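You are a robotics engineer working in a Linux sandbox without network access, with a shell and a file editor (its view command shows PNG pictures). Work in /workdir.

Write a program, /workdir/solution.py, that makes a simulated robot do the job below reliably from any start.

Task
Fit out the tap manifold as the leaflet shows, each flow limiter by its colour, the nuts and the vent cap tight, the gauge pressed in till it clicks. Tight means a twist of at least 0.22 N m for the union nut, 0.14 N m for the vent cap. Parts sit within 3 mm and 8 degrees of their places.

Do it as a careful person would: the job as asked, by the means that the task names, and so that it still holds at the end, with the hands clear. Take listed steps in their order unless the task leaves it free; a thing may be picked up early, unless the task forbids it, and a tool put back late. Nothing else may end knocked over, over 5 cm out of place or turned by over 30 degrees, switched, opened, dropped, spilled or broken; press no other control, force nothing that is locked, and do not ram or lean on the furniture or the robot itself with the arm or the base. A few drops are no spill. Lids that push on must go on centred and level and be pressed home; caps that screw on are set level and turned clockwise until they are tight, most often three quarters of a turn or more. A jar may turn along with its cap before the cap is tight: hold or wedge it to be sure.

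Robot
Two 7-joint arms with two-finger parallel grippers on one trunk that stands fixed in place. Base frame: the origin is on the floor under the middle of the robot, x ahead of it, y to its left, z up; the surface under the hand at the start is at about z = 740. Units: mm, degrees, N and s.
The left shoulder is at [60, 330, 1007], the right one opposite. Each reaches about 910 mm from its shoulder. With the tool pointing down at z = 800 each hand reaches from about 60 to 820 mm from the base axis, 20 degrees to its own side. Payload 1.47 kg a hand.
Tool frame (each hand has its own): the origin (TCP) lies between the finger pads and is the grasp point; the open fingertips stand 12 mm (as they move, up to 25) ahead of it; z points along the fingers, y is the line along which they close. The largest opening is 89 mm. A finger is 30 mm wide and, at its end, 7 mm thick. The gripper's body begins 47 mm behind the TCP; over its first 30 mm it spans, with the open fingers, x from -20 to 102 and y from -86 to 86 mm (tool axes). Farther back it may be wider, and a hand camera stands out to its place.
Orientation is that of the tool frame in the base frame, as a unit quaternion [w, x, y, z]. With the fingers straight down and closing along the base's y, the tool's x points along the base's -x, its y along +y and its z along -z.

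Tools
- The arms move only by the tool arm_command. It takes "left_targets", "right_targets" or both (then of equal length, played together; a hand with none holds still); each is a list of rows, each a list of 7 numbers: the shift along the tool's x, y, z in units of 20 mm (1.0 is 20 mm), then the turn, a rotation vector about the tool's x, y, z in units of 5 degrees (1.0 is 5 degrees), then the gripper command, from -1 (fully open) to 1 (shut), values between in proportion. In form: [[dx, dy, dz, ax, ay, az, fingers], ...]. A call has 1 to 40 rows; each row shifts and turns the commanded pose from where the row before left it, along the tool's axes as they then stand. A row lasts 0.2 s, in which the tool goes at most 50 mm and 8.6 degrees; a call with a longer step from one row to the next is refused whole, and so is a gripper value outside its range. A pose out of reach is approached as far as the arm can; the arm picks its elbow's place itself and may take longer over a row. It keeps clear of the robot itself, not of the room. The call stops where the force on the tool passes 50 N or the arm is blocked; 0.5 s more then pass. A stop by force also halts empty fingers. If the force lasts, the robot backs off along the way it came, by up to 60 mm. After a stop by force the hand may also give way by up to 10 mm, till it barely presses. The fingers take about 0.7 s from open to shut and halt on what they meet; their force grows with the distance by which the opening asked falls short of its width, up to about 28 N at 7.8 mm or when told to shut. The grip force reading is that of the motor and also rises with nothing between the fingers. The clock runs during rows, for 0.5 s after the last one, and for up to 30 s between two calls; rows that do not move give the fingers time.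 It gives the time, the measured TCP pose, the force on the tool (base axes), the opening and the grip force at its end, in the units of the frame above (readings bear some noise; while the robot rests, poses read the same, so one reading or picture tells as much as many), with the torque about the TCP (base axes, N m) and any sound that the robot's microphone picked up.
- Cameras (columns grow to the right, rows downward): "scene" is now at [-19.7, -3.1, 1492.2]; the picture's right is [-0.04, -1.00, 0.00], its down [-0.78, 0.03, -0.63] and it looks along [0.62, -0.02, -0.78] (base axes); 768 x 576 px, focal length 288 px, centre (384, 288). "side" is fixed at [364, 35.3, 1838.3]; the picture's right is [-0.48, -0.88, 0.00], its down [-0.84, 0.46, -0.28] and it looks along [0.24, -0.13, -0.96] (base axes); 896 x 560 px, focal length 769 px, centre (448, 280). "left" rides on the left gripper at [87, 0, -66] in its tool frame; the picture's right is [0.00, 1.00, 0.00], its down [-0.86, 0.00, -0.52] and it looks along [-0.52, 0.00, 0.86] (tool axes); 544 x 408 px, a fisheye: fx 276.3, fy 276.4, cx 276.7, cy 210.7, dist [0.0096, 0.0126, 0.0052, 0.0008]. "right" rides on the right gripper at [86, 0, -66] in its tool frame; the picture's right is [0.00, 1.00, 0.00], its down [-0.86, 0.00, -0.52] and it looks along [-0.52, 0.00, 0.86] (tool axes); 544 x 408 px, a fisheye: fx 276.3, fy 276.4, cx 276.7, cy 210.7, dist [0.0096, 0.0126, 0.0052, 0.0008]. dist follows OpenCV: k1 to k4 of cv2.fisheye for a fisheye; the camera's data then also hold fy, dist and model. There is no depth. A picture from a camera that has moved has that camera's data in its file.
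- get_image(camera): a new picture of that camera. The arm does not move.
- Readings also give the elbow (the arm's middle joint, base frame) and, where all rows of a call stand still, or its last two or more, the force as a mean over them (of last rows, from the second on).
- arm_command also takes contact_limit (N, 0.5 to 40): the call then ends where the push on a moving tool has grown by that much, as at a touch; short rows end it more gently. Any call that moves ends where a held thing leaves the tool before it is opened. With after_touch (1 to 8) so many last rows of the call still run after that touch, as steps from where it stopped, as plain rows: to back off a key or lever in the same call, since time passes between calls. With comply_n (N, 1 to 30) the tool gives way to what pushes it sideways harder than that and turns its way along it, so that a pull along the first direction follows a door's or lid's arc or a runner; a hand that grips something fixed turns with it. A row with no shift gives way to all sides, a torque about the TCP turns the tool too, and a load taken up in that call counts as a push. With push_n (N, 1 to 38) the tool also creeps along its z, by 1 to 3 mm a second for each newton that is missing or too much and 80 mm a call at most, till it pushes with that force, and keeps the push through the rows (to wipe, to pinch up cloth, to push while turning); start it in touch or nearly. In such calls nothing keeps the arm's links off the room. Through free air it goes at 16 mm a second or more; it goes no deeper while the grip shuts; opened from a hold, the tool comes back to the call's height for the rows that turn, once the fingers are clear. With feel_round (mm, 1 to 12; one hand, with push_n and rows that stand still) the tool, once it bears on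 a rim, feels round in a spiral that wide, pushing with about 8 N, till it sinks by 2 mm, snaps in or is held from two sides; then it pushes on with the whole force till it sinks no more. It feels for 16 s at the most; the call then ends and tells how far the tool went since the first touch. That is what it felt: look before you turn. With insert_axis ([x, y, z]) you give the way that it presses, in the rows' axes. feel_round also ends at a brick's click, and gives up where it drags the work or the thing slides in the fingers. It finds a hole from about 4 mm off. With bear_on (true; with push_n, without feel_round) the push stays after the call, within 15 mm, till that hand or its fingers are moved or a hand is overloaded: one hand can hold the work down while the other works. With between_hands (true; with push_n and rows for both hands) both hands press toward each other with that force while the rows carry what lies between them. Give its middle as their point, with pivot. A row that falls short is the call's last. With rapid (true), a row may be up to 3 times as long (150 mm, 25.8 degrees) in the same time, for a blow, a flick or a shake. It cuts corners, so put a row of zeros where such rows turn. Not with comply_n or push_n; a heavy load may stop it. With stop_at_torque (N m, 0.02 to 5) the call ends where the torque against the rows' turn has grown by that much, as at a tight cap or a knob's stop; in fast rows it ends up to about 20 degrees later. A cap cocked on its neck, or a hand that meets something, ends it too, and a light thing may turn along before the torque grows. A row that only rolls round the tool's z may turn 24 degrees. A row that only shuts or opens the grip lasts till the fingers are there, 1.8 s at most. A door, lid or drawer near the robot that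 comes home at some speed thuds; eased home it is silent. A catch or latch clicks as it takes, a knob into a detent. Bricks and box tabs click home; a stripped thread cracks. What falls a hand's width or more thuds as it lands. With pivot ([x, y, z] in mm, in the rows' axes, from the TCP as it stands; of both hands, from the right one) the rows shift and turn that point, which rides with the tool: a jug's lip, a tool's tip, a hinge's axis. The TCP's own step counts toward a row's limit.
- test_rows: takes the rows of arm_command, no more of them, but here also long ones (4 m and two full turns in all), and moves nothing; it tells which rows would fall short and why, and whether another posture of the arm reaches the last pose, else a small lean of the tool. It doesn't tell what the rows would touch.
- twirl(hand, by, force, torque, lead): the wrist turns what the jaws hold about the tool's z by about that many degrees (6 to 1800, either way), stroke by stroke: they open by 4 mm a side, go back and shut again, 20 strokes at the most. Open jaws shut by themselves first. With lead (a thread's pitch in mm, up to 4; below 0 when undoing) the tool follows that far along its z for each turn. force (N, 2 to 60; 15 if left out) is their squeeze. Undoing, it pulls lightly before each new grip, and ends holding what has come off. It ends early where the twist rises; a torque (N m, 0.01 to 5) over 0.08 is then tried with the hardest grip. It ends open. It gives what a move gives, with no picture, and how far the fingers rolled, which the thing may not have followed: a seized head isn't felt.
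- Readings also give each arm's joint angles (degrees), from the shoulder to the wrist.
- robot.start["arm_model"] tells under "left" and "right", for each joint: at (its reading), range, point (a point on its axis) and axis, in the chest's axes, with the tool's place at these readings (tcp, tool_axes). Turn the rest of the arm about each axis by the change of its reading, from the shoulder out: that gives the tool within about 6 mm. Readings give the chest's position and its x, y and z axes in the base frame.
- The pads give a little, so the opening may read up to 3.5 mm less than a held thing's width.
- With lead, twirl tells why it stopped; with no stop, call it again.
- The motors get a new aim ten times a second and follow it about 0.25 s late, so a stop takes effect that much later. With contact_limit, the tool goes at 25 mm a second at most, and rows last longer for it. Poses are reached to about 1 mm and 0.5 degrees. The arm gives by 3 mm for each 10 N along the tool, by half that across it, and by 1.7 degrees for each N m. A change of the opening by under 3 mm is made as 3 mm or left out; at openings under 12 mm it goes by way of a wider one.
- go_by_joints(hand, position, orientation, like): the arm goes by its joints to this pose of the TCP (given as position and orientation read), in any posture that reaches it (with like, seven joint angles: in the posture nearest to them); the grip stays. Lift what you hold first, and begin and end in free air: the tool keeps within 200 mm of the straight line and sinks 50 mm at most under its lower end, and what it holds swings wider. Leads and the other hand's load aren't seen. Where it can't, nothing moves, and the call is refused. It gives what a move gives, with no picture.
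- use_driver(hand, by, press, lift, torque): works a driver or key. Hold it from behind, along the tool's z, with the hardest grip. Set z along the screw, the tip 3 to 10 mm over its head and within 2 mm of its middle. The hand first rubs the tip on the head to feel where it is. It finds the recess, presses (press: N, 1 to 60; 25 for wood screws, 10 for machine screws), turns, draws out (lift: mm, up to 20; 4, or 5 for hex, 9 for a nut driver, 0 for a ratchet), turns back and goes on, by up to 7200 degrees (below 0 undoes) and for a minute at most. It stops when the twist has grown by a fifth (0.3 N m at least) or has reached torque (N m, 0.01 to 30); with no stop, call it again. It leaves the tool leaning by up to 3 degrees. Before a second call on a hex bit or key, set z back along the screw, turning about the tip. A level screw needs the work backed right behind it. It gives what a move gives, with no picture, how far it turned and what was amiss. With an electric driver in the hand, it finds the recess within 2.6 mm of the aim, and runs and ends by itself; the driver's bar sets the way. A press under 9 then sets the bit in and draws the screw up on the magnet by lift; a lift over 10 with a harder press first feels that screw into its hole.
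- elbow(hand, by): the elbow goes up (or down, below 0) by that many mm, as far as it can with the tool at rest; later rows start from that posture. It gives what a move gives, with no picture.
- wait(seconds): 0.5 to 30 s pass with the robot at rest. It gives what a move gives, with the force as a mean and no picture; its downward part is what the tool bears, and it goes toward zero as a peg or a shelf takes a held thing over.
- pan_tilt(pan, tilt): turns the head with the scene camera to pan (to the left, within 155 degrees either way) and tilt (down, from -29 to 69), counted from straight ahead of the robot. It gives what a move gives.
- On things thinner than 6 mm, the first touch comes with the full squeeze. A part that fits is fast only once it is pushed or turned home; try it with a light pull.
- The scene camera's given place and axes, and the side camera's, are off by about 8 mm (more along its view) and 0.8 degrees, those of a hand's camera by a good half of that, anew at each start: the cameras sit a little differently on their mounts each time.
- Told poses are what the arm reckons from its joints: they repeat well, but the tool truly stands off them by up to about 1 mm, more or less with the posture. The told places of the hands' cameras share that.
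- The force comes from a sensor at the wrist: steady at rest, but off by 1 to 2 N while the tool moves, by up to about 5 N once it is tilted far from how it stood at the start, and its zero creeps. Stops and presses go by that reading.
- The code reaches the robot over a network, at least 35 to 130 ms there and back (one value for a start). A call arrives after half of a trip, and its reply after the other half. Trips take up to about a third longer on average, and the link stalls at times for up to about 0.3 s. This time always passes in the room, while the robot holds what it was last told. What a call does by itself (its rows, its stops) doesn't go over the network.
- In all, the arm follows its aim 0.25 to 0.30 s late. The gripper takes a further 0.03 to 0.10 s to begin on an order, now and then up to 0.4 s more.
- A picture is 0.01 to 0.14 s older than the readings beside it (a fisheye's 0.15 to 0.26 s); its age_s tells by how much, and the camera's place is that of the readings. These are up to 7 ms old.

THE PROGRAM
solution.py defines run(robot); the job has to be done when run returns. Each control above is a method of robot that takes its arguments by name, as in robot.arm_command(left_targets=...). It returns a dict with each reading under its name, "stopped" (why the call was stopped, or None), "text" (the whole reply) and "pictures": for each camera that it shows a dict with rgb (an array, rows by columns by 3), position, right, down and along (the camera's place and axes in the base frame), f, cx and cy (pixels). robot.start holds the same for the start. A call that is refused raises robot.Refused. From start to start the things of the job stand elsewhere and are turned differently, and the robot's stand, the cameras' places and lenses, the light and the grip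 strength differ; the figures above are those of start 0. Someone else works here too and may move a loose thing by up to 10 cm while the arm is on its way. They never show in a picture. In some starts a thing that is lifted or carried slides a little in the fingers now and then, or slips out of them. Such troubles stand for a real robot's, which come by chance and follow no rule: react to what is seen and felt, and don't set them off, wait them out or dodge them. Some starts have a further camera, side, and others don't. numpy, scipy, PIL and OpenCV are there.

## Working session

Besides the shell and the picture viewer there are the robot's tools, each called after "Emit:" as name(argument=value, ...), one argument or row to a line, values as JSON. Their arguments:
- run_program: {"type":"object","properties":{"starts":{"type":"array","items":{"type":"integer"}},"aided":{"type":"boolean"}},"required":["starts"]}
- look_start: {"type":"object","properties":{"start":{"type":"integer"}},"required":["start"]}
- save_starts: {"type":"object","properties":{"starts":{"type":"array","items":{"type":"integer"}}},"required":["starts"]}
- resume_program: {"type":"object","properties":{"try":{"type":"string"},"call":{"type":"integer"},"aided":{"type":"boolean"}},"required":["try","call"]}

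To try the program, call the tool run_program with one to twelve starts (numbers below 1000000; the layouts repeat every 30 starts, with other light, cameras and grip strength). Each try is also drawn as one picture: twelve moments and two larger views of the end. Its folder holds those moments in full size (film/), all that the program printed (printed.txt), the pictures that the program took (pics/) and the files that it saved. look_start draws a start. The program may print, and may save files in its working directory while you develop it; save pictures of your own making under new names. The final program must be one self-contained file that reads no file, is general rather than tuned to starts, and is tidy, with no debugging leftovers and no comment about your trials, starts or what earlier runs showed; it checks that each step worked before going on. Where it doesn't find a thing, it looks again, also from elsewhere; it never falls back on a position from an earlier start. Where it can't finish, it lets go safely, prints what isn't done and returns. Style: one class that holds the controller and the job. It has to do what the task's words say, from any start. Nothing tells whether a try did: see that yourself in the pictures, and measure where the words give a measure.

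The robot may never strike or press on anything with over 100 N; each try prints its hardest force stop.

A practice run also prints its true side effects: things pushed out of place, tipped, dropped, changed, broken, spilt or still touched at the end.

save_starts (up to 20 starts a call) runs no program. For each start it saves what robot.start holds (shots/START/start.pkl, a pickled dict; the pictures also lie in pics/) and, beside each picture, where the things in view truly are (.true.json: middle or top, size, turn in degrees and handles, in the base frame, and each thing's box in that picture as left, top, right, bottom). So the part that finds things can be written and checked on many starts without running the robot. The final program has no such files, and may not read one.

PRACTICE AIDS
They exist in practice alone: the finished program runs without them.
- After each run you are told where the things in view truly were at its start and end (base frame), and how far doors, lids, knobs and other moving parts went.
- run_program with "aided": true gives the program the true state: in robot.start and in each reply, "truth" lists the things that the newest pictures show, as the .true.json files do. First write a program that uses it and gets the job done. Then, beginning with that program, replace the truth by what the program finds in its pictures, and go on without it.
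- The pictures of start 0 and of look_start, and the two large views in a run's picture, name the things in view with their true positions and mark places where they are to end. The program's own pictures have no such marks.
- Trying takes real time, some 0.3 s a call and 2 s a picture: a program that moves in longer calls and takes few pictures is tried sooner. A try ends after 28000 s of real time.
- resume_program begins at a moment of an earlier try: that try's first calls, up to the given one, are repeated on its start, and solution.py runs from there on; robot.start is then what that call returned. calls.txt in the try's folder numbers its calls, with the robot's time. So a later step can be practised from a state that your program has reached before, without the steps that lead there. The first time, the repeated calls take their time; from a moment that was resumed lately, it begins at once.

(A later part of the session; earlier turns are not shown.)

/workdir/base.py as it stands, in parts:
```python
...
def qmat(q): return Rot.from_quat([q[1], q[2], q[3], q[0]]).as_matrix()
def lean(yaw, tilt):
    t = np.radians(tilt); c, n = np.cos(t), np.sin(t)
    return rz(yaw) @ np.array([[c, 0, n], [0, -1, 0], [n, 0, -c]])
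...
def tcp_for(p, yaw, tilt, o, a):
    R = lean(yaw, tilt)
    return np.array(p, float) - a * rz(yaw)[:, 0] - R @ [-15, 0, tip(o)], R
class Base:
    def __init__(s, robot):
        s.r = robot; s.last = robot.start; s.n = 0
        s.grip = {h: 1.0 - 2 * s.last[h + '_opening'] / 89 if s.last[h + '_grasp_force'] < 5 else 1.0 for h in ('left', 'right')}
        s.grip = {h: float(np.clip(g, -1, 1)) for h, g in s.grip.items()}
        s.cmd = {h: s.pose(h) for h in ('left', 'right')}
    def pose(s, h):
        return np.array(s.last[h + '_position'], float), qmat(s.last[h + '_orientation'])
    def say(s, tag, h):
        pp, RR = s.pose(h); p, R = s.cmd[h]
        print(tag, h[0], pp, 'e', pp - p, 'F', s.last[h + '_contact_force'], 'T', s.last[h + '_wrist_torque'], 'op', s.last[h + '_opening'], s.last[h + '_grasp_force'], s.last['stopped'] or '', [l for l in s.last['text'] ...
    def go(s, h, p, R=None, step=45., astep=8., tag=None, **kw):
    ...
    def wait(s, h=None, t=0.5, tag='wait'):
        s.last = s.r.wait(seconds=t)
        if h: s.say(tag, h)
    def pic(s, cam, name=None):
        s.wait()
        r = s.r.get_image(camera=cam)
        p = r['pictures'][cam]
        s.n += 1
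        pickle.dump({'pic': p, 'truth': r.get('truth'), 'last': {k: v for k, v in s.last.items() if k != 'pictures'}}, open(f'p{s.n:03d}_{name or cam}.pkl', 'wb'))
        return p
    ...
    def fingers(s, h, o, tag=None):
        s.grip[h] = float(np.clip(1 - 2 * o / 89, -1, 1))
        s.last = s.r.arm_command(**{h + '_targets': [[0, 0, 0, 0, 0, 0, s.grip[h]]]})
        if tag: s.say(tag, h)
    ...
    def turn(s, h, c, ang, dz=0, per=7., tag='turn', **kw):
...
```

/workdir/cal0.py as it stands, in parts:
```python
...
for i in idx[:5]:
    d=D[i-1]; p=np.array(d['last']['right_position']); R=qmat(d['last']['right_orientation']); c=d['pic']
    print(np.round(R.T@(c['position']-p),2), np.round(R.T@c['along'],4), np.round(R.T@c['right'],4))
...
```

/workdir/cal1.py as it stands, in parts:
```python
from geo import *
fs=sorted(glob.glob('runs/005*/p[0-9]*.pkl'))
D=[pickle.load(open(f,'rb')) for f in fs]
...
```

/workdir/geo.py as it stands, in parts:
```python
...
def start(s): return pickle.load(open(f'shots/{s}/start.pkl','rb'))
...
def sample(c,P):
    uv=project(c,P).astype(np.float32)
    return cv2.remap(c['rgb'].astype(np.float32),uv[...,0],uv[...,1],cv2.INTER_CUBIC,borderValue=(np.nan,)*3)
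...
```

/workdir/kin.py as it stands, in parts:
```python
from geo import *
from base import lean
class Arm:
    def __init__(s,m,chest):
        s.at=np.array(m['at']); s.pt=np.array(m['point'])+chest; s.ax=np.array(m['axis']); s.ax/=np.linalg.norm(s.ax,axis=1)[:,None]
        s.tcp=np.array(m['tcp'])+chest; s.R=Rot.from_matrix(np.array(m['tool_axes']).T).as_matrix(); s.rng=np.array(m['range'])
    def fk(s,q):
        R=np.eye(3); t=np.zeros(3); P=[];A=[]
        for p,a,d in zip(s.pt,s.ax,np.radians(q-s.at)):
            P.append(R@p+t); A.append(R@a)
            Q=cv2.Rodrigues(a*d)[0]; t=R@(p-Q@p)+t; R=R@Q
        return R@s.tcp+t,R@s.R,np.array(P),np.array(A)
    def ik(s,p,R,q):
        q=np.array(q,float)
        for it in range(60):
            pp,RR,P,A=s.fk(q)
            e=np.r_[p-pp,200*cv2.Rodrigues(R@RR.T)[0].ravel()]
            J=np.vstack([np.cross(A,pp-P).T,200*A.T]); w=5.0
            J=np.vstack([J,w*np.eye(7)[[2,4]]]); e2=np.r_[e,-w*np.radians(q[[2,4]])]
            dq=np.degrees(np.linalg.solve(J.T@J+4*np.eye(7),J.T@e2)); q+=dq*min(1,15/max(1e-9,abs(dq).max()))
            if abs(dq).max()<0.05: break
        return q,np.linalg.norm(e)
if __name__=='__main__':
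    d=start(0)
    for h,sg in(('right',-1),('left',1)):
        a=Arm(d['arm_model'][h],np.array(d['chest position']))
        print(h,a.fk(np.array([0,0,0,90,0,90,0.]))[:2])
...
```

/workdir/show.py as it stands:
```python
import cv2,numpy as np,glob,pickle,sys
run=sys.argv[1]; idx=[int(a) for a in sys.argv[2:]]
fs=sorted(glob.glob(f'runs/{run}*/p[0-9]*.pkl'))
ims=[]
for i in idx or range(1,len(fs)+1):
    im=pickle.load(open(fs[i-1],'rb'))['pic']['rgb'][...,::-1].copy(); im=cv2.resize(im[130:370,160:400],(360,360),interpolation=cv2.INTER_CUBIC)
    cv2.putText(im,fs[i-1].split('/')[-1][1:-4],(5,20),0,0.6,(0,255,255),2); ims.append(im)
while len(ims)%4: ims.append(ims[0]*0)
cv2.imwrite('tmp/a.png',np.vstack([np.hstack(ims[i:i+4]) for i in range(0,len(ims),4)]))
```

```bash
cd /workdir; python3 - <<'EOF'
k=open('kin.py').read().split("if __name__")[0].split('import lean\n')[1]
b=open('base.py').read()
b=b.replace("class Base:",k+"class Base:")
b=b.replace("        s.cmd = {h: s.pose(h) for h in ('left', 'right')}\n","        s.cmd = {h: s.pose(h) for h in ('left', 'right')}\n        s.arm = {h: Arm(MODEL[h], np.array([0, 0, 1007.1])) for h in s.cmd}\n")
import pickle
m=pickle.load(open('shots/0/start.pkl','rb'))['arm_model']
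b=b.replace("class Arm:","MODEL = %r\nclass Arm:"%m)
b+='''    def jgo(s, h, p, R):
        sg = 1 if h == 'left' else -1
        az = np.degrees(np.arctan2(p[1] - sg * 330, p[0] - 60))
        q, e = s.arm[h].ik(np.array(p, float), R, [-sg * az, 20, 0, 110, 0, 30, 0])
        x, y, z, w = Rot.from_matrix(R).as_quat(); t = s.last['t']
        s.last = s.r.go_by_joints(hand=h, position=[float(v) for v in p], orientation=[float(v) for v in (w, x, y, z)], like=[float(v) for v in q])
        s.cmd[h] = (np.array(p, float), R); s.say('jgo', h); print('   ', q.round(), s.last[h + '_joint angles'], round(s.last['t'] - t, 1))
'''
open('base.py','w').write(b)
EOF
cat > e5.py <<'EOF'
def run(robot):
    b = Base(robot); h = 'right'; port = [685.6, -190.0]
    def J(): print('    ', b.last[h + '_joint angles'])
    b.jgo(h, [450, -250, 900], lean(12, 30))
    b.go(h, [450, -250, 800]); J(); b.go(h, [450, -250, 900]); J()
    b.go(h, [600, -100, 900], lean(23, 30)); J()
    b.go(h, [680, 100, 900], lean(35, 30)); J()
    b.go(h, [480, -50, 900], lean(33, 30)); J()
    b.go(h, [480, -50, 800]); J(); b.go(h, [480, -50, 900]); J()
    b.jgo(h, [620, -120, 900], lean(20, 15))
    p = np.array([620, -120, 900.]); rng = np.random.default_rng(0)
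    for i in range(6):
        b.go(h, p); print('zero', b.pose(h)[0] - p)
    for i in range(8):
        q = p + rng.normal(size=3) * 0.7; b.go(h, q); print('small', q - p, b.pose(h)[0] - q)
    for i in range(6):
        q = p + rng.normal(size=3) * 10; b.go(h, q, step=5); print('big', b.pose(h)[0] - q, end=' '); b.go(h, q);  print(b.pose(h)[0] - q)
    p, R = tcp_for([584, -338, 746], 0, 15, 32, 10)
    b.go(h, [p[0], p[1], 920], R); b.fingers(h, 50); b.go(h, p + 40 * UP)
    b.go(h, p, step=15, contact_limit=6, tag='down')
    b.fingers(h, 0, 'shut'); b.pic(h, 'nut_held')
    b.go(h, [p[0], p[1], 940])
    p, R = tcp_for([*port, 815 + 6], 50, 15, 32, 10)
    b.go(h, [p[0], p[1], 940], R); b.go(h, p + 48 * UP, tag='hover'); J(); b.pic(h, 'nut_hover')
    b.go(h, p + 20 * UP, step=3, contact_limit=4, tag='in1'); b.pic(h, 'nut_half')
    b.go(h, p - 20 * UP, step=2, contact_limit=4, tag='in2'); b.pic(h, 'nut_on'); print(p)
EOF
cat base.py e5.py > solution.py
```

```text
(no output)
```

Emit:
resume_program(
  try="006_start0",
  call=84,
)

```text
start 0: the program ran to its end; ended at 153 s after 53 calls; force stops 0; side effects: mf nut2 is still touched; picture: runs/008_start0/film.png
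truly, at the start (base frame, mm): mesh strainer middle [586.0, -69.0, 750.0], turned 119.0 degrees; green flow limiter middle [485.0, -173.0, 748.0], turned 85.0 degrees; hose tail middle [754.0, 160.0, 760.0], turned -25.0 degrees; mesh strainer middle [594.0, -207.0, 750.0], turned 133.0 degrees; orange flow limiter middle [432.0, -389.0, 748.0], turned 29.0 degrees; hose tail middle [432.0, 67.0, 760.0], turned 142.0 degrees; mesh strainer middle [767.0, 5.0, 750.0], turned -124.0 degrees; blue flow limiter middle [384.0, -225.0, 748.0], turned -61.0 degrees; hose tail middle [581.0, 284.0, 760.0], turned 44.0 degrees; mesh strainer middle [592.0, 29.0, 750.0], turned -68.0 degrees; green flow limiter middle [500.0, -375.0, 748.0], turned -174.0 degrees; hose tail middle [495.0, 56.0, 760.0], turned -52.0 degrees; union nut middle [586.0, -118.0, 752.0], turned -61.0 degrees; union nut middle [578.0, -252.0, 752.0], turned 178.0 degrees; union nut middle [585.0, -338.0, 752.0], turned 165.0 degrees; union nut middle [691.0, -440.0, 752.0], turned -161.0 degrees
truly, at the end (base frame, mm): mesh strainer middle [586.0, -69.0, 750.0], turned 119.0 degrees; hose tail middle [754.0, 160.0, 760.0], turned -25.0 degrees; orange flow limiter middle [432.0, -389.0, 748.0], turned 29.0 degrees; hose tail middle [432.0, 67.0, 760.0], turned 142.0 degrees; mesh strainer middle [767.0, 5.0, 750.0], turned -124.0 degrees; blue flow limiter middle [384.0, -225.0, 748.0], turned -61.0 degrees; hose tail middle [581.0, 284.0, 760.0], turned 44.0 degrees; mesh strainer middle [592.0, 29.0, 750.0], turned -68.0 degrees; green flow limiter middle [500.0, -375.0, 748.0], turned -174.0 degrees; hose tail middle [686.0, -189.0, 838.0], turned -74.0 degrees; union nut middle [586.0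, -118.0, 752.0], turned -61.0 degrees; union nut middle [578.0, -252.0, 752.0], turned 178.0 degrees; union nut middle [686.0, -189.0, 827.0], turned -143.0 degrees; union nut middle [691.0, -440.0, 752.0], turned -161.0 degrees; pressure gauge middle [831.0, 248.0, 761.0], turned -79.0 degrees; vent cap middle [791.0, -329.0, 749.0], turned -75.0 degrees
jgo r [ 449.3 -250.1  899.5] e [-0.7 -0.1 -0.5] F [-0.3, 0.4, 0.3] T [-0.05, 0.0, -0.03] op 25.5 0.1  []
    [ 12. -22.  -0. 164.   0.   8.  -1.] [12.0, -22.4, -0.4, 164.7, 0.3, 7.6, -0.8] 2.9
     [15.2, 3.1, -4.3, 166.1, -2.2, -19.3, 1.2]
     [11.8, -22.5, -0.2, 164.5, 0.8, 7.9, -1.1]
     [15.4, 12.6, 7.3, 126.0, -5.2, 11.7, 4.0]
     [28.2, 41.9, 8.6, 80.1, -10.6, 28.5, 6.3]
     [20.9, -1.1, 12.8, 143.6, -1.6, 7.7, 2.1]
     [39.0, 16.3, -10.0, 144.1, -23.0, -11.2, 21.0]
     [10.8, -1.5, 23.1, 144.0, 1.7, 7.3, -0.5]
jgo r [ 620.2 -120.   900.2] e [0.2 0.  0.2] F [0.5, 0.1, 0.0] T [-0.02, 0.08, 0.01] op 25.5 0.1  []
    [ 21.  19.  -0. 109.  -0.  37.   1.] [20.2, 18.6, 0.5, 109.2, -0.5, 37.3, 0.8] 1.6
zero [0.  0.3 0. ]
zero [0.  0.3 0. ]
zero [0.  0.3 0. ]
zero [0.  0.3 0. ]
zero [0.  0.3 0. ]
zero [0.  0.3 0. ]
small [ 0.09 -0.09  0.45] [0.11 0.59 0.55]
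small [ 0.07 -0.37  0.25] [ 0.03 -0.53 -0.15]
small [ 0.91  0.66 -0.49] [ 0.19 -0.26  0.89]
small [-0.89 -0.44  0.03] [-0.31  0.04 -0.03]
small [-1.63 -0.15 -0.87] [-0.37 -0.15 -0.13]
small [-0.51 -0.38 -0.22] [-0.49 -0.12  0.42]
small [ 0.29  0.73 -0.09] [-0.19 -0.03  0.19]
small [ 0.96 -0.47  0.25] [ 0.04 -0.03  0.25]
big [ 0.27 -0.54 -0.07] [-0.03 -0.44 -0.17]
big [-0.08 -0.72 -0.1 ] [ 0.22 -0.62 -0.  ]
big [-0.2  -0.81 -0.51] [-0.1  -1.01 -0.31]
big [-0.21 -0.25 -0.35] [-0.31 -0.35 -0.35]
big [-0.46 -0.    0.06] [-0.16 -0.    0.16]
big [-0.33 -0.31 -0.34] [-0.33 -0.21  0.26]
down r [ 581.7 -337.9  773.5] e [-0.44  0.1  -0.06] F [0.2, 0.1, -0.3] T [-0.01, 0.03, 0.0] op 49.5 0.1  []
shut r [ 581.7 -338.1  773.4] e [-0.44 -0.1  -0.16] F [0.3, 0.1, 0.0] T [-0.02, 0.05, -0.01] op 34.1 27.6  []
hover r [ 683.4 -191.3  895.9] e [-1.01  0.12 -0.66] F [0.2, 0.2, -1.0] T [-0.02, 0.04, 0.0] op 34.1 27.3  []
     [7.0, 28.3, 3.5, 94.3, 10.8, 46.4, -46.7]
in1 r [ 684.1 -191.7  868.2] e [-0.31 -0.28 -0.36] F [0.4, 0.2, -0.5] T [-0.03, 0.06, 0.0] op 34.1 28.1  []
in2 r [ 683.7 -190.8  848.4] e [-0.71  0.62 19.84] F [0.4, 0.3, 0.2] T [-0.06, 0.07, 0.01] op 33.7 27.5 stopped in row 13 (right hand): the force on the tool changed by as much as was asked; the commanded pose now lies on the row's line, as far along as the tool got []
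[ 684.41 -191.42  848.56]
```

```bash
cd /workdir; tail -1 runs/008_start0/calls.txt; cat > e6.py <<'EOF'
def run(robot):
    b = Base(robot); h = 'right'; port = [685.6, -190.0]
    yaw = 50
    for k in range(14):
        p, R = b.cmd[h]
        ax = [float(v) for v in -R.T @ UP]
        for j in range(2):
            if k == 0: b.turn(h, port, -50, push_n=4, insert_axis=ax); b.cmd[h] = b.pose(h)
            else: b.turn(h, port, -50, dz=-0.3, per=5, stop_at_torque=0.25)
            if b.last['stopped']: break
        if b.last['stopped']: break
        z = b.pose(h)[0][2]
        b.fingers(h, 44)
        p, R = tcp_for([*port, 815 + 6], yaw + 15, 15, 32, 10); p[2] = z
        b.go(h, p, R)
        b.fingers(h, 0, 'shut')
    b.wait(h); b.pic(h, 'tight')
EOF
cat base.py e6.py > solution.py
```

```text
137 152.9 s get_image
```

Emit:
resume_program(
  try="008_start0",
  call=137,
)

```text
start 0: the program ran to its end; ended at 272 s after 55 calls; force stops 0; side effects: mf nut2 is still touched; picture: runs/009_start0/film.png
truly, at the start (base frame, mm): mesh strainer middle [586.0, -69.0, 750.0], turned 119.0 degrees; green flow limiter middle [485.0, -173.0, 748.0], turned 85.0 degrees; hose tail middle [754.0, 160.0, 760.0], turned -25.0 degrees; mesh strainer middle [594.0, -207.0, 750.0], turned 133.0 degrees; orange flow limiter middle [432.0, -389.0, 748.0], turned 29.0 degrees; hose tail middle [432.0, 67.0, 760.0], turned 142.0 degrees; mesh strainer middle [767.0, 5.0, 750.0], turned -124.0 degrees; blue flow limiter middle [384.0, -225.0, 748.0], turned -61.0 degrees; hose tail middle [581.0, 284.0, 760.0], turned 44.0 degrees; mesh strainer middle [592.0, 29.0, 750.0], turned -68.0 degrees; green flow limiter middle [500.0, -375.0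, 748.0], turned -174.0 degrees; hose tail middle [495.0, 56.0, 760.0], turned -52.0 degrees; union nut middle [586.0, -118.0, 752.0], turned -61.0 degrees; union nut middle [578.0, -252.0, 752.0], turned 178.0 degrees; union nut middle [585.0, -338.0, 752.0], turned 165.0 degrees; union nut middle [691.0, -440.0, 752.0], turned -161.0 degrees
truly, at the end (base frame, mm): mesh strainer middle [586.0, -69.0, 750.0], turned 119.0 degrees; hose tail middle [754.0, 160.0, 760.0], turned -25.0 degrees; orange flow limiter middle [432.0, -389.0, 748.0], turned 29.0 degrees; hose tail middle [432.0, 67.0, 760.0], turned 142.0 degrees; mesh strainer middle [767.0, 5.0, 750.0], turned -124.0 degrees; blue flow limiter middle [384.0, -225.0, 748.0], turned -61.0 degrees; hose tail middle [581.0, 284.0, 760.0], turned 44.0 degrees; mesh strainer middle [592.0, 29.0, 750.0], turned -68.0 degrees; green flow limiter middle [500.0, -375.0, 748.0], turned -174.0 degrees; hose tail middle [686.0, -189.0, 838.0], turned -74.0 degrees; union nut middle [586.0, -118.0, 752.0], turned -61.0 degrees; union nut middle [578.0, -252.0, 752.0], turned 178.0 degrees; union nut middle [686.0, -189.0, 821.0], turned -155.0 degrees; union nut middle [691.0, -440.0, 752.0], turned -161.0 degrees; pressure gauge middle [831.0, 248.0, 761.0], turned -79.0 degrees; vent cap middle [791.0, -329.0, 749.0], turned -75.0 degrees
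yaw 15.4 r [ 684.4 -189.4  843.2] e [0.59 1.08 0.4 ] F [-4.0, 1.2, 1.3] T [0.01, -0.02, 0.03] op 32.3 28.3  []
turn yaw -34.8 r [ 684.5 -188.3  843.1] e [0.42 0.64 0.6 ] F [-3.1, 2.2, 0.2] T [0.0, -0.01, 0.01] op 32.3 28.2  []
shut r [ 685.1 -189.9  844.6] e [0.28 1.78 1.5 ] F [-3.9, 1.4, 1.2] T [0.02, 0.17, 0.04] op 33.2 28.4  []
turn yaw 15.4 r [ 684.5 -189.1  844.4] e [0.69 1.38 1.6 ] F [-3.7, 1.7, 1.5] T [-0.04, 0.11, 0.01] op 33.2 27.6  []
turn yaw -35.1 r [ 684.8 -188.2  844.4] e [0.72 0.74 1.9 ] F [-4.0, 2.2, 0.6] T [-0.01, 0.04, 0.02] op 33.2 27.0  []
shut r [ 685.1 -189.9  846.1] e [0.28 1.78 1.7 ] F [-3.4, 1.5, 1.5] T [-0.05, 0.26, 0.04] op 33.7 28.1  []
turn yaw 15.4 r [ 684.4 -189.4  845.7] e [0.59 1.08 1.6 ] F [-4.2, 1.7, 1.7] T [-0.09, 0.03, 0.02] op 33.7 27.5  []
turn yaw -35.1 r [ 684.6 -188.5  845.3] e [0.52 0.44 1.5 ] F [-4.9, 0.6, 2.0] T [-0.06, 0.16, -0.04] op 33.7 28.0  []
shut r [ 684.7 -190.4  847.6] e [-0.12  1.28  2.3 ] F [-3.1, 1.7, 1.2] T [0.01, 0.26, -0.02] op 34.1 27.8  []
turn yaw 15.0 r [ 683.8 -189.6  847.3] e [-0.01  0.88  2.3 ] F [-4.4, 0.4, 2.0] T [-0.03, 0.09, 0.03] op 34.1 28.2  []
turn yaw -34.8 r [ 684.2 -188.   847.2] e [0.12 0.94 2.5 ] F [-5.5, 0.6, 2.0] T [0.02, 0.1, 0.01] op 34.1 28.3  []
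shut r [ 684.5 -191.2  850.4] e [-0.32  0.48  3.2 ] F [-7.3, -0.2, 2.2] T [-0.03, 0.13, 0.05] op 33.7 27.9  []
turn yaw 15.2 r [ 683.4 -189.7  850.3] e [-0.41  0.78  3.4 ] F [-6.6, 0.3, 2.8] T [-0.03, 0.22, 0.03] op 33.7 28.0  []
turn yaw -34.7 r [ 684.  -187.8  849.9] e [-0.08  1.14  3.3 ] F [-4.9, 0.3, 2.1] T [-0.01, 0.22, 0.0] op 33.7 28.1  []
shut r [ 684.7 -190.6  852.4] e [-0.12  1.08  2.5 ] F [-3.2, 1.6, 0.6] T [0.0, 0.07, 0.02] op 32.3 27.9  []
turn yaw 15.4 r [ 683.8 -189.7  852.4] e [-0.01  0.78  2.8 ] F [-3.4, 1.3, 0.1] T [0.03, 0.25, -0.01] op 32.3 28.0  []
turn yaw -34.9 r [ 684.3 -188.2  852.3] e [0.22 0.74 3.  ] F [-4.3, 1.4, 0.0] T [0.04, 0.14, 0.01] op 32.3 28.2  []
shut r [ 684.9 -190.9  856.2] e [0.08 0.78 3.9 ] F [-5.5, 0.5, 1.9] T [-0.05, 0.09, 0.02] op 32.8 28.0  []
turn yaw 15.2 r [ 684.1 -189.7  855.9] e [0.29 0.78 3.9 ] F [-3.7, 0.9, 1.1] T [-0.03, 0.12, 0.01] op 32.8 27.7  []
turn yaw -13.9 r [ 684.1 -189.   856.1] e [ 0.02 -0.06  4.4 ] F [1.2, 1.0, -0.1] T [0.08, 0.03, -0.16] op 32.3 27.6 stopped in row 8 (right hand): the torque grew by the amount asked; the commanded pose is now the measured one []
wait r [ 684.1 -188.9  856.1] e [0.  0.1 0. ] F [1.5, 0.2, 0.5] T [-0.02, 0.05, -0.12] op 32.3 27.5  []
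```

```bash
cd /workdir; head -22 runs/009_start0/printed.txt | cut -c1-220; python3 show.py 009
```

```text
turn yaw 0.0 r [ 682.6 -189.1  848.2] e [-1.09  0.02 -0.2 ] F [-3.1, 0.3, 3.0] T [-0.06, 0.08, 0.03] op 33.7 27.9  []
turn yaw -49.8 r [ 683.9 -187.   847.8] e [-0.46  0.12 -0.4 ] F [-4.9, 0.3, 3.5] T [-0.03, 0.25, 0.0] op 33.7 28.0  []
shut r [ 684.9 -190.7  845.9] e [ 0.08  0.98 -1.9 ] F [-3.4, 1.5, -0.3] T [-0.01, -0.01, 0.05] op 34.1 27.8  []
turn yaw 15.1 r [ 683.7 -189.2  845.5] e [-0.11  1.28 -2.  ] F [-3.5, 1.8, -0.2] T [0.0, 0.18, 0.03] op 34.1 28.0  []
turn yaw -34.9 r [ 683.9 -187.9  845.5] e [-0.18  1.04 -1.7 ] F [-3.4, 2.0, 0.1] T [-0.05, 0.27, 0.01] op 34.1 27.6  []
shut r [ 684.4 -191.3  844.4] e [-0.42  0.38 -1.1 ] F [-4.8, 0.4, 1.1] T [0.02, 0.05, 0.0] op 33.7 27.7  []
turn yaw 15.1 r [ 683.3 -189.6  844.1] e [-0.51  0.88 -1.1 ] F [-6.6, 0.4, 1.2] T [-0.02, 0.18, 0.03] op 33.7 27.8  []
turn yaw -34.9 r [ 683.4 -187.4  844. ] e [-0.68  1.54 -0.9 ] F [-6.3, 1.4, 1.3] T [-0.02, 0.24, 0.0] op 33.7 27.8  []
shut r [ 684.7 -190.7  843.5] e [-0.12  0.98 -0.5 ] F [-3.1, 1.5, 1.3] T [0.02, 0.2, 0.04] op 32.8 28.1  []
turn yaw 15.3 r [ 683.5 -189.5  843.4] e [-0.31  0.98 -0.3 ] F [-4.0, 1.5, 1.5] T [-0.08, 0.01, 0.03] op 32.8 28.2  []
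turn yaw -34.8 r [ 683.9 -188.2  843.1] e [-0.18  0.74 -0.3 ] F [-3.6, 1.1, 0.7] T [-0.04, 0.16, 0.01] op 32.3 27.3  []
shut r [ 684.9 -190.   843.4] e [0.08 1.68 0.3 ] F [-3.2, 1.8, 1.3] T [0.02, 0.15, 0.03] op 32.3 27.8  []
turn yaw 15.4 r [ 684.4 -189.4  843.2] e [0.59 1.08 0.4 ] F [-4.0, 1.2, 1.3] T [0.01, -0.02, 0.03] op 32.3 28.3  []
turn yaw -34.8 r [ 684.5 -188.3  843.1] e [0.42 0.64 0.6 ] F [-3.1, 2.2, 0.2] T [0.0, -0.01, 0.01] op 32.3 28.2  []
shut r [ 685.1 -189.9  844.6] e [0.28 1.78 1.5 ] F [-3.9, 1.4, 1.2] T [0.02, 0.17, 0.04] op 33.2 28.4  []
turn yaw 15.4 r [ 684.5 -189.1  844.4] e [0.69 1.38 1.6 ] F [-3.7, 1.7, 1.5] T [-0.04, 0.11, 0.01] op 33.2 27.6  []
turn yaw -35.1 r [ 684.8 -188.2  844.4] e [0.72 0.74 1.9 ] F [-4.0, 2.2, 0.6] T [-0.01, 0.04, 0.02] op 33.2 27.0  []
shut r [ 685.1 -189.9  846.1] e [0.28 1.78 1.7 ] F [-3.4, 1.5, 1.5] T [-0.05, 0.26, 0.04] op 33.7 28.1  []
turn yaw 15.4 r [ 684.4 -189.4  845.7] e [0.59 1.08 1.6 ] F [-4.2, 1.7, 1.7] T [-0.09, 0.03, 0.02] op 33.7 27.5  []
turn yaw -35.1 r [ 684.6 -188.5  845.3] e [0.52 0.44 1.5 ] F [-4.9, 0.6, 2.0] T [-0.06, 0.16, -0.04] op 33.7 28.0  []
shut r [ 684.7 -190.4  847.6] e [-0.12  1.28  2.3 ] F [-3.1, 1.7, 1.2] T [0.01, 0.26, -0.02] op 34.1 27.8  []
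turn yaw 15.0 r [ 683.8 -189.6  847.3] e [-0.01  0.88  2.3 ] F [-4.4, 0.4, 2.0] T [-0.03, 0.09, 0.03] op 34.1 28.2  []
```

```bash
cd /workdir; cat > e7.py <<'EOF'
def run(robot):
    b = Base(robot); h = 'right'; port = [685.0, -190.0]
    b.fingers(h, 44); b.cmd[h] = b.pose(h)
    p, R = tcp_for([*port, 808.5 + 6], 50, 15, 32, 10)
    b.go(h, p, R); b.fingers(h, 0, 'shut')
    for j in range(30):
        b.turn(h, port, -3)
        if b.last['stopped']: break
    b.fingers(h, 44, 'open')
    b.go(h, p + 60 * UP, R); b.pic(h, 'tight')
EOF
cat base.py e7.py > solution.py; cat > m2.py <<'EOF'
from geo import *
from base import qmat
fs=sorted(glob.glob('runs/005*/p[0-9]*.pkl'))
D=[pickle.load(open(f,'rb')) for f in fs]
out=[]
for i,ax in((21,0),(22,1),(23,1)):
    d=D[i]; p=np.array(d['last']['right_position']); R=qmat(d['last']['right_orientation'])
    S,Z=np.meshgrid(np.arange(-130,130,.5),np.arange(-260,50,.5))
    im=np.nan_to_num(sample(d['pic'],p+S[...,None]*R[:,ax]+Z[...,None]*R[:,2])).clip(0,255)
    im=(255*(im/255)**0.6).astype(np.uint8)
    for v in range(-260,50,20): cv2.line(im,(0,(v+260)*2),(520,(v+260)*2),(255,0,0) if v==0 else (255,200,0),1); cv2.putText(im,str(v),(0,(v+260)*2),0,.4,(255,0,0))
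    for v in range(-120,130,20): cv2.line(im,((v+130)*2,0),((v+130)*2,620),(255,0,0) if v==0 else (255,200,0),1)
    out.append(im)
cv2.imwrite('tmp/a.png',np.hstack(out)[...,::-1])
EOF
python3 m2.py
```

```text
(no output)
```

Emit:
resume_program(
  try="009_start0",
  call=192,
)

```text
start 0: the program ran to its end; ended at 306 s after 37 calls; force stops 0; side effects: none; picture: runs/010_start0/film.png
truly, at the start (base frame, mm): mesh strainer middle [586.0, -69.0, 750.0], turned 119.0 degrees; green flow limiter middle [485.0, -173.0, 748.0], turned 85.0 degrees; hose tail middle [754.0, 160.0, 760.0], turned -25.0 degrees; mesh strainer middle [594.0, -207.0, 750.0], turned 133.0 degrees; orange flow limiter middle [432.0, -389.0, 748.0], turned 29.0 degrees; hose tail middle [432.0, 67.0, 760.0], turned 142.0 degrees; mesh strainer middle [767.0, 5.0, 750.0], turned -124.0 degrees; blue flow limiter middle [384.0, -225.0, 748.0], turned -61.0 degrees; hose tail middle [581.0, 284.0, 760.0], turned 44.0 degrees; mesh strainer middle [592.0, 29.0, 750.0], turned -68.0 degrees; green flow limiter middle [500.0, -375.0, 748.0], turned -174.0 degrees; hose tail middle [495.0, 56.0, 760.0], turned -52.0 degrees; union nut middle [586.0, -118.0, 752.0], turned -61.0 degrees; union nut middle [578.0, -252.0, 752.0], turned 178.0 degrees; union nut middle [585.0, -338.0, 752.0], turned 165.0 degrees; union nut middle [691.0, -440.0, 752.0], turned -161.0 degrees
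truly, at the end (base frame, mm): mesh strainer middle [586.0, -69.0, 750.0], turned 119.0 degrees; hose tail middle [754.0, 160.0, 760.0], turned -25.0 degrees; orange flow limiter middle [432.0, -389.0, 748.0], turned 29.0 degrees; hose tail middle [432.0, 67.0, 760.0], turned 142.0 degrees; mesh strainer middle [767.0, 5.0, 750.0], turned -124.0 degrees; blue flow limiter middle [384.0, -225.0, 748.0], turned -61.0 degrees; hose tail middle [581.0, 284.0, 760.0], turned 44.0 degrees; mesh strainer middle [592.0, 29.0, 750.0], turned -68.0 degrees; green flow limiter middle [500.0, -375.0, 748.0], turned -174.0 degrees; hose tail middle [686.0, -189.0, 838.0], turned -75.0 degrees; union nut middle [586.0, -118.0, 752.0], turned -61.0 degrees; union nut middle [578.0, -252.0, 752.0], turned 178.0 degrees; union nut middle [686.0, -189.0, 821.0], turned -161.0 degrees; union nut middle [691.0, -440.0, 752.0], turned -161.0 degrees; pressure gauge middle [831.0, 248.0, 761.0], turned -79.0 degrees; vent cap middle [791.0, -329.0, 749.0], turned -75.0 degrees
0] T [-0.08, 0.05, 0.5] op 32.3 27.0  []
turn yaw 18.2 r [ 682.6 -189.8  842.5] e [-0.62  0.74  0.44] F [0.0, 2.6, -0.1] T [-0.01, 0.03, 0.58] op 32.8 28.2  []
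turn yaw 15.1 r [ 683.  -189.5  842.5] e [-0.2   0.95  0.44] F [-0.1, 3.1, -0.1] T [0.02, 0.06, 0.48] op 33.2 28.1  []
turn yaw 11.9 r [ 682.6 -189.4  842.5] e [-0.58  0.95  0.44] F [-0.2, 3.3, -0.2] T [-0.06, 0.09, 0.42] op 33.7 27.9  []
turn yaw 8.8 r [ 682.5 -189.4  842.5] e [-0.66  0.86  0.44] F [-2.1, 2.8, 0.3] T [-0.03, 0.12, 0.38] op 33.7 27.2  []
turn yaw 5.9 r [ 682.9 -189.3  842.5] e [-0.25  0.86  0.44] F [0.0, 3.7, 0.1] T [0.0, 0.08, 0.25] op 34.1 28.0  []
turn yaw 2.7 r [ 682.5 -189.2  842.5] e [-0.64  0.86  0.44] F [-0.9, 3.6, 0.0] T [-0.01, 0.08, 0.31] op 34.1 28.0  []
turn yaw -0.5 r [ 682.9 -189.   842.6] e [-0.24  0.97  0.54] F [-0.1, 3.6, -0.1] T [-0.11, 0.06, 0.23] op 34.1 27.8  []
turn yaw -3.5 r [ 682.5 -188.5  842.6] e [-0.65  1.37  0.54] F [-0.8, 3.9, -0.1] T [0.0, 0.09, 0.22] op 33.7 28.2  []
turn yaw -6.7 r [ 683.  -188.4  842.7] e [-0.16  1.37  0.64] F [0.4, 4.5, -0.2] T [0.13, 0.07, 0.09] op 33.7 27.5  []
turn yaw -9.6 r [ 682.9 -188.3  842.7] e [-0.27  1.38  0.64] F [-0.9, 3.8, -0.1] T [-0.03, 0.05, 0.04] op 33.2 27.8  []
turn yaw -12.8 r [ 683.1 -188.4  842.7] e [-0.09  1.18  0.64] F [-2.0, 4.1, 0.0] T [0.0, 0.1, -0.02] op 32.8 28.4  []
turn yaw -15.4 r [ 682.7 -188.1  842.7] e [-0.52  1.39  0.64] F [-0.6, 3.5, -0.1] T [0.21, 0.19, 0.25] op 32.3 27.8  []
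turn yaw -18.0 r [ 683.3 -188.1  842.8] e [0.06 1.3  0.74] F [-1.0, 3.3, -0.2] T [-0.06, 0.12, 0.52] op 32.3 28.0  []
turn yaw -20.9 r [ 683.6 -188.1  842.8] e [0.32 1.2  0.74] F [0.3, 3.2, -0.1] T [-0.02, 0.06, 0.51] op 32.8 28.2  []
turn yaw -24.2 r [ 684.  -188.2  842.8] e [0.68 1.02 0.74] F [0.6, 3.5, -0.2] T [-0.03, 0.05, 0.43] op 33.2 27.7  []
turn yaw -27.1 r [ 683.4 -187.7  842.9] e [0.04 1.43 0.84] F [0.9, 4.4, 0.0] T [-0.11, 0.05, 0.38] op 33.7 27.6  []
turn yaw -30.2 r [ 684.1 -187.9  843.1] e [0.69 1.14 1.04] F [0.7, 3.4, -0.1] T [0.0, 0.05, 0.34] op 34.1 27.0  []
turn yaw -33.5 r [ 683.7 -187.6  843.1] e [0.24 1.36 1.04] F [1.3, 4.2, 0.1] T [0.04, 0.0, 0.32] op 34.1 28.2  []
turn yaw -36.6 r [ 684.  -187.8  842.9] e [0.48 1.08 0.84] F [1.9, 3.7, 0.1] T [0.09, 0.0, 0.24] op 34.1 28.6  []
turn yaw -39.2 r [ 683.8 -187.6  842.9] e [0.22 1.21 0.84] F [1.2, 4.1, 0.1] T [-0.09, 0.04, 0.21] op 34.1 27.7  []
open r [ 683.8 -188.9  842.7] e [ 0.22 -0.09  0.64] F [0.3, 0.3, 0.0] T [-0.04, 0.06, -0.02] op 44.0 0.0  []
```

View /workdir/tmp/a.png

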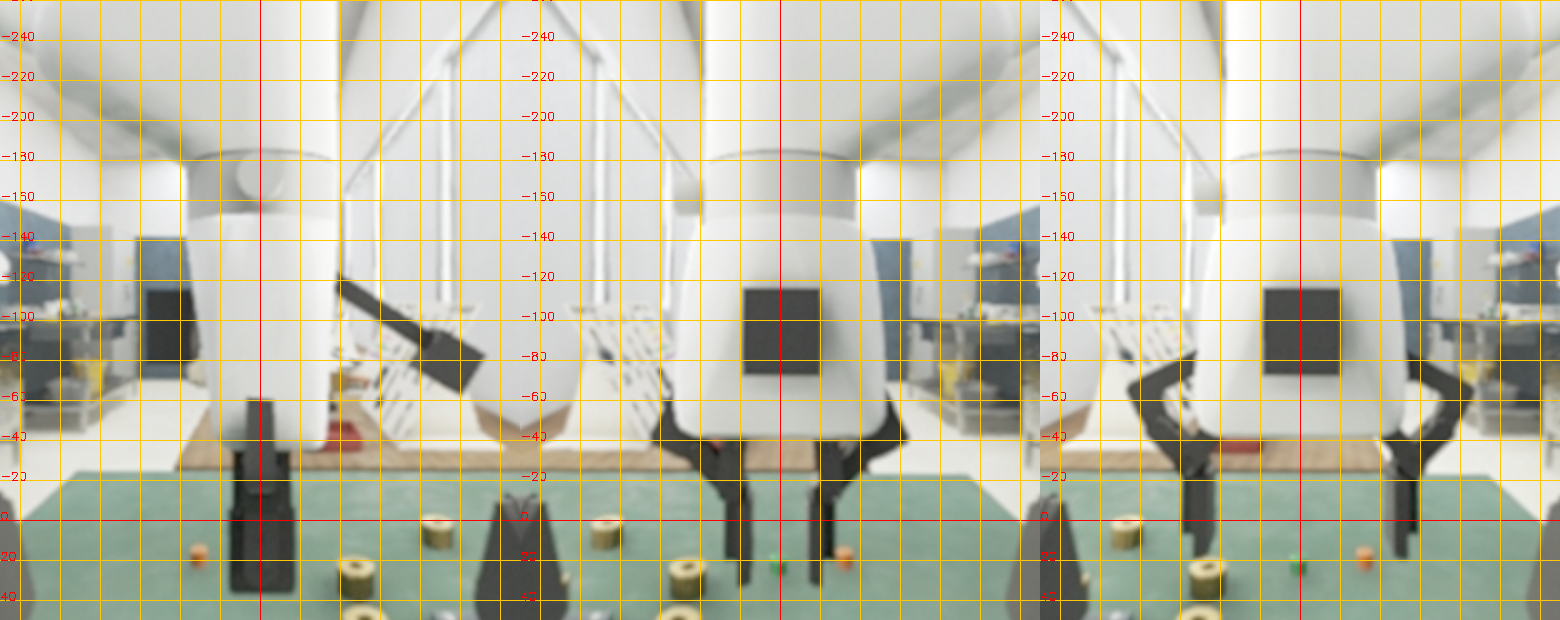

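```bash
cd /workdir; head -12 runs/010_start0/printed.txt | cut -c1-200; cat > e8.py <<'EOF'
def run(robot):
    b = Base(robot); h = 'right'; port = [685.0, -190.0]
    p, R = tcp_for([*port, 808.5 + 6], 20, 0, 32, 15)
    b.go(h, p + 60 * UP, R); b.go(h, p)
    for tq in (0.7, 0.9, 1.2, 1.6):
        b.last = robot.twirl(hand=h, by=40, force=60, torque=tq); b.say('twirl', h)
    b.cmd[h] = b.pose(h); b.grip[h] = 0.0
    b.go(h, p + 100 * UP, R)
    p, R = tcp_for([790, -329, 745], 0, 15, 24, 8)
    b.go(h, [p[0], p[1], 930], R); b.fingers(h, 44); b.go(h, p + 40 * UP); b.pic(h, 'cap_over')
    b.go(h, p, step=15, contact_limit=6, tag='down')
    b.fingers(h, 0, 'shut'); b.pic(h, 'cap_held')
    b.go(h, [p[0], p[1], 900])
    vent = [685.0, -256.3]
    p, R = tcp_for([*vent, 803 + 5], 50, 15, 24, 8)
    b.go(h, [p[0], p[1], 900], R); b.go(h, p + 35 * UP, tag='hover'); b.pic(h, 'cap_hover')
    b.go(h, p + 5 * UP); b.go(h, p - 15 * UP, step=2, contact_limit=4, tag='in'); print(p); b.pic(h, 'cap_on')
    h = 'left'
    p, R = tcp_for([831, 248, 768], -6, 28, 40, 8)
    b.jgo(h, [p[0], p[1], 900], R); b.fingers(h, 64); b.go(h, p + 45 * UP); b.pic(h, 'gauge_over')
    b.go(h, p, step=15, contact_limit=6, tag='down')
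    b.fingers(h, 0, 'shut'); b.pic(h, 'gauge_held')
    b.go(h, [p[0], p[1], 900])
    sock = [686, 77]
    p, R = tcp_for([*sock, 803 + 28], -60, 28, 40, 8)
    b.go(h, [p[0], p[1], 900], R); b.go(h, p + 20 * UP, tag='hover'); b.pic(h, 'gauge_hover')
    b.go(h, p + 5 * UP); b.go(h, p - 25 * UP, step=2, contact_limit=4, tag='in'); print(p); b.pic(h, 'gauge_on')
EOF
cat base.py e8.py > solution.py
```

```text
shut r [ 683.8 -191.   842.5] e [-0.01  0.42  0.44] F [-0.8, 0.8, -0.1] T [-0.14, 0.12, 0.03] op 33.7 27.6  []
turn yaw 47.8 r [ 683.7 -190.8  842.5] e [-0.03  0.56  0.44] F [0.5, 0.7, -0.2] T [-0.04, 0.06, 0.39] op 34.1 28.7  []
turn yaw 44.8 r [ 683.4 -190.8  842.7] e [-0.26  0.49  0.64] F [0.6, 0.8, -0.1] T [-0.03, 0.12, 0.29] op 34.1 27.5  []
turn yaw 41.8 r [ 683.2 -190.8  842.7] e [-0.4   0.42  0.64] F [-0.2, 0.5, 0.2] T [-0.02, 0.11, 0.3] op 34.1 27.1  []
turn yaw 38.6 r [ 683.3 -190.5  842.7] e [-0.24  0.64  0.64] F [1.2, 0.5, -0.4] T [0.04, 0.16, 0.22] op 34.1 28.2  []
turn yaw 35.5 r [ 683.2 -190.4  842.7] e [-0.28  0.66  0.64] F [0.8, 0.4, -0.2] T [-0.02, 0.1, 0.2] op 33.7 28.1  []
turn yaw 32.3 r [ 682.4 -190.8  842.6] e [-1.03  0.18  0.54] F [-2.4, 0.9, 0.5] T [-0.05, 0.09, 0.12] op 33.2 28.0  []
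turn yaw 29.1 r [ 682.9 -190.3  842.5] e [-0.48  0.6   0.44] F [-2.0, 1.3, 0.3] T [-0.03, 0.1, 0.03] op 32.8 27.7  []
turn yaw 26.1 r [ 682.3 -190.5  842.5] e [-1.03  0.31  0.44] F [-2.7, 1.2, 0.3] T [0.0, 0.12, 0.04] op 32.3 28.0  []
turn yaw 23.9 r [ 682.6 -190.1  842.5] e [-0.69  0.63  0.44] F [-1.8, 1.7, -0.2] T [0.01, 0.22, 0.46] op 32.3 27.7  []
turn yaw 21.2 r [ 682.7 -189.9  842.5] e [-0.56  0.74  0.44] F [-2.3, 1.3, 0.0] T [-0.08, 0.05, 0.5] op 32.3 27.0  []
turn yaw 18.2 r [ 682.6 -189.8  842.5] e [-0.62  0.74  0.44] F [0.0, 2.6, -0.1] T [-0.01, 0.03, 0.58] op 32.8 28.2  []
```

Emit:
resume_program(
  try="010_start0",
  call=229,
)

```text
start 0: the program ran to its end; ended at 378 s after 43 calls; force stops 0; side effects: mf gauge is still touched; mf vent is still touched; picture: runs/011_start0/film.png
truly, at the start (base frame, mm): mesh strainer middle [586.0, -69.0, 750.0], turned 119.0 degrees; green flow limiter middle [485.0, -173.0, 748.0], turned 85.0 degrees; hose tail middle [754.0, 160.0, 760.0], turned -25.0 degrees; mesh strainer middle [594.0, -207.0, 750.0], turned 133.0 degrees; orange flow limiter middle [432.0, -389.0, 748.0], turned 29.0 degrees; hose tail middle [432.0, 67.0, 760.0], turned 142.0 degrees; mesh strainer middle [767.0, 5.0, 750.0], turned -124.0 degrees; blue flow limiter middle [384.0, -225.0, 748.0], turned -61.0 degrees; hose tail middle [581.0, 284.0, 760.0], turned 44.0 degrees; mesh strainer middle [592.0, 29.0, 750.0], turned -68.0 degrees; green flow limiter middle [500.0, -375.0, 748.0], turned -174.0 degrees; hose tail middle [495.0, 56.0, 760.0], turned -52.0 degrees; union nut middle [586.0, -118.0, 752.0], turned -61.0 degrees; union nut middle [578.0, -252.0, 752.0], turned 178.0 degrees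; union nut middle [585.0, -338.0, 752.0], turned 165.0 degrees; union nut middle [691.0, -440.0, 752.0], turned -161.0 degrees
truly, at the end (base frame, mm): mesh strainer middle [586.0, -69.0, 750.0], turned 119.0 degrees; hose tail middle [754.0, 160.0, 760.0], turned -25.0 degrees; orange flow limiter middle [432.0, -389.0, 748.0], turned 29.0 degrees; hose tail middle [432.0, 67.0, 760.0], turned 142.0 degrees; mesh strainer middle [767.0, 5.0, 750.0], turned -124.0 degrees; blue flow limiter middle [384.0, -225.0, 748.0], turned -61.0 degrees; hose tail middle [581.0, 284.0, 760.0], turned 44.0 degrees; mesh strainer middle [592.0, 29.0, 750.0], turned -68.0 degrees; green flow limiter middle [500.0, -375.0, 748.0], turned -174.0 degrees; hose tail middle [686.0, -189.0, 838.0], turned -75.0 degrees; union nut middle [586.0, -118.0, 752.0], turned -61.0 degrees; union nut middle [578.0, -252.0, 752.0], turned 178.0 degrees; union nut middle [686.0, -189.0, 821.0], turned -162.0 degrees; union nut middle [691.0, -440.0, 752.0], turned -161.0 degrees; pressure gauge middle [687.0, 78.0, 828.0], turned -133.0 degrees; vent cap middle [686.0, -255.0, 813.0], turned -26.0 degrees
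twirl r [ 685.3 -189.3  838.4] e [ 0.3   0.7  -0.62] F [0.2, 0.2, -0.5] T [-0.03, 0.04, 0.0] op 49.3 0.1  ['fingers rolled: 40.0', 'strokes: 1']
twirl r [ 685.8 -189.2  838.8] e [ 0.8   0.8  -0.22] F [0.3, 0.3, -0.2] T [-0.04, 0.06, 0.0] op 49.5 0.0  ['fingers rolled: 40.0', 'strokes: 1']
twirl r [ 685.4 -190.1  838.5] e [ 0.4  -0.1  -0.52] F [0.3, 0.2, -0.4] T [-0.02, 0.06, 0.0] op 49.9 0.1  ['fingers rolled: 40.0', 'strokes: 1']
twirl r [ 684.6 -189.7  838.3] e [-0.4   0.3  -0.72] F [0.4, 0.1, -0.1] T [-0.01, 0.07, 0.0] op 51.3 0.1  ['fingers rolled: 40.0', 'strokes: 1']
down r [ 789.2 -329.9  773.7] e [-0.85 -0.9   0.79] F [0.5, 0.2, -0.1] T [-0.03, 0.09, -0.01] op 44.0 0.0  []
shut r [ 789.3 -329.9  773.6] e [-0.75 -0.9   0.69] F [0.4, 0.3, -0.1] T [-0.03, 0.07, -0.01] op 26.4 28.0  []
hover r [ 684.5 -255.7  870.8] e [-0.53  0.56 -0.11] F [0.0, 0.1, -0.5] T [-0.01, -0.01, -0.01] op 26.4 27.9  []
in r [ 684.4 -255.9  837.9] e [-0.63  0.36 16.99] F [0.5, -0.1, -0.1] T [0.01, 0.06, 0.01] op 26.4 27.5 stopped in row 3 (right hand): the force on the tool changed by as much as was asked; the commanded pose now lies on the row's line, as far along as the tool got []
[ 685.03 -256.26  835.91]
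jgo l [825.5 248.1 900.3] e [ 0.42 -0.52  0.3 ] F [0.2, 0.2, 0.5] T [0.0, 0.04, -0.02] op 88.9 0.0  []
    [ 6. 46. -0. 72. -0. 34.  0.] [7.1, 46.0, -1.4, 71.7, 1.2, 34.3, -0.3] 2.6
down l [825.  248.6 796.8] e [-0.08 -0.02  0.69] F [0.3, 0.2, 0.4] T [0.01, 0.05, -0.03] op 64.0 0.1  []
shut l [825.  248.6 796.7] e [-0.08 -0.02  0.59] F [0.3, 0.1, 0.4] T [0.0, 0.05, -0.03] op 44.4 28.0  []
hover l [682.4  81.7 879.3] e [-0.62 -0.46  0.19] F [0.0, -0.1, -0.5] T [0.04, -0.02, -0.03] op 44.4 27.6  []
in l [683.6  82.1 863.7] e [ 0.58 -0.06 29.59] F [0.6, -0.2, 0.6] T [0.07, 0.05, -0.03] op 44.4 28.2 stopped in row 4 (left hand): the force on the tool changed by as much as was asked; the commanded pose now lies on the row's line, as far along as the tool got []
[683.02  82.16 859.11]
```

```bash
cd /workdir; python3 show.py 011; tail -1 runs/011_start0/calls.txt
```

```text
272 378.4 s get_image
```

View /workdir/tmp/a.png

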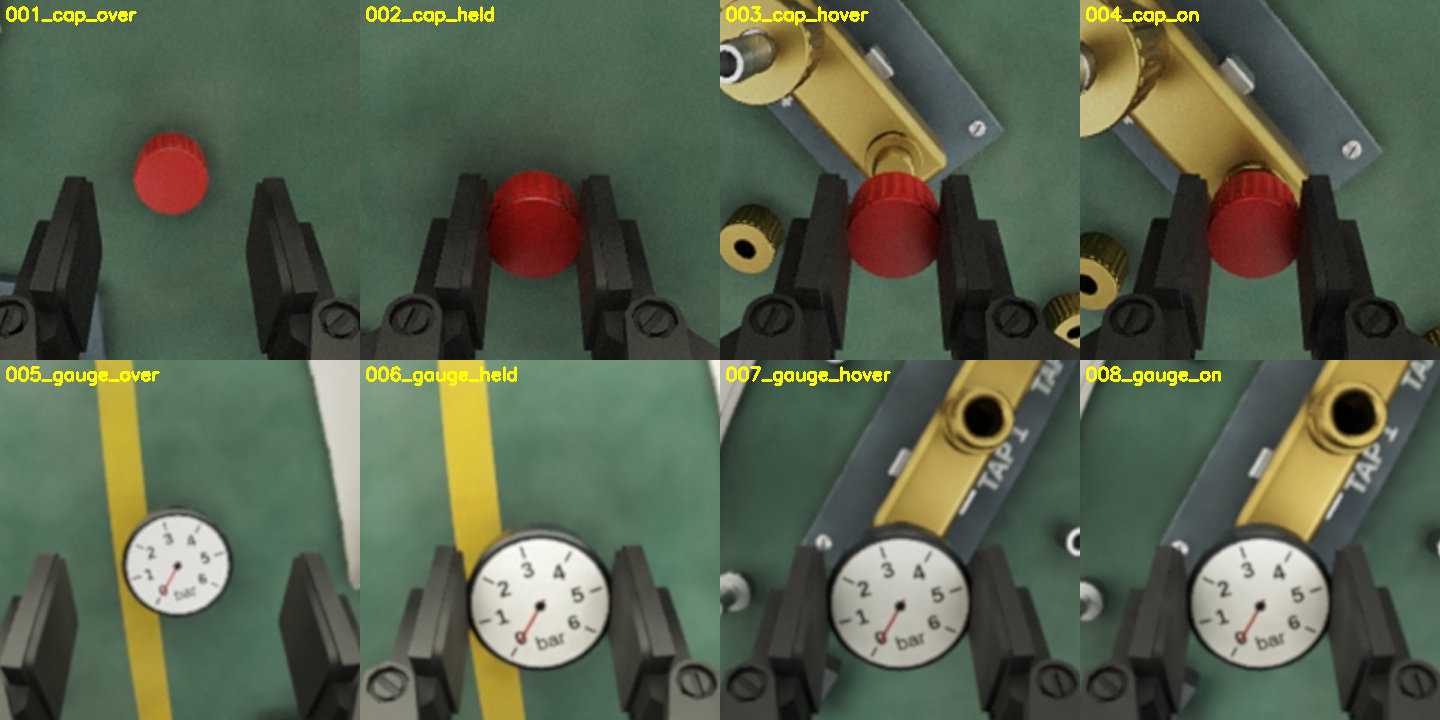

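```bash
cd /workdir; cat > e9.py <<'EOF'
def run(robot):
    b = Base(robot); h = 'left'
    p, R = b.cmd[h]; ax = [float(v) for v in -R.T @ UP]
    for f in (3, 6, 10, 15, 20, 28):
        b.last = robot.arm_command(left_targets=[[0, 0, 0, 0, 0, 0, 1.0]] * 8, push_n=f, insert_axis=ax); b.say('push %d' % f, h)
    b.cmd[h] = b.pose(h); b.pic(h, 'gauge')
    b.fingers(h, 60); b.go(h, b.cmd[h][0] + 60 * UP); b.pic(h, 'gauge')
    h = 'right'; vent = [684.6, -256.0]
    p, R = b.cmd[h]; ax = [float(v) for v in -R.T @ UP]
    b.turn(h, vent, -54, push_n=4, insert_axis=ax); b.turn(h, vent, -54, push_n=4, insert_axis=ax)
    b.cmd[h] = b.pose(h)
    for k in range(14):
        b.fingers(h, 36); b.turn(h, vent, 108, tag=None); b.fingers(h, 0)
        b.turn(h, vent, -108, dz=-0.5, per=6, stop_at_torque=0.15)
        if b.last['stopped']: break
    for j in range(8): b.turn(h, vent, -3)
    b.fingers(h, 40); b.go(h, b.cmd[h][0] + 60 * UP); b.pic(h, 'cap')
EOF
cat base.py e9.py > solution.py
```

```text
(no output)
```

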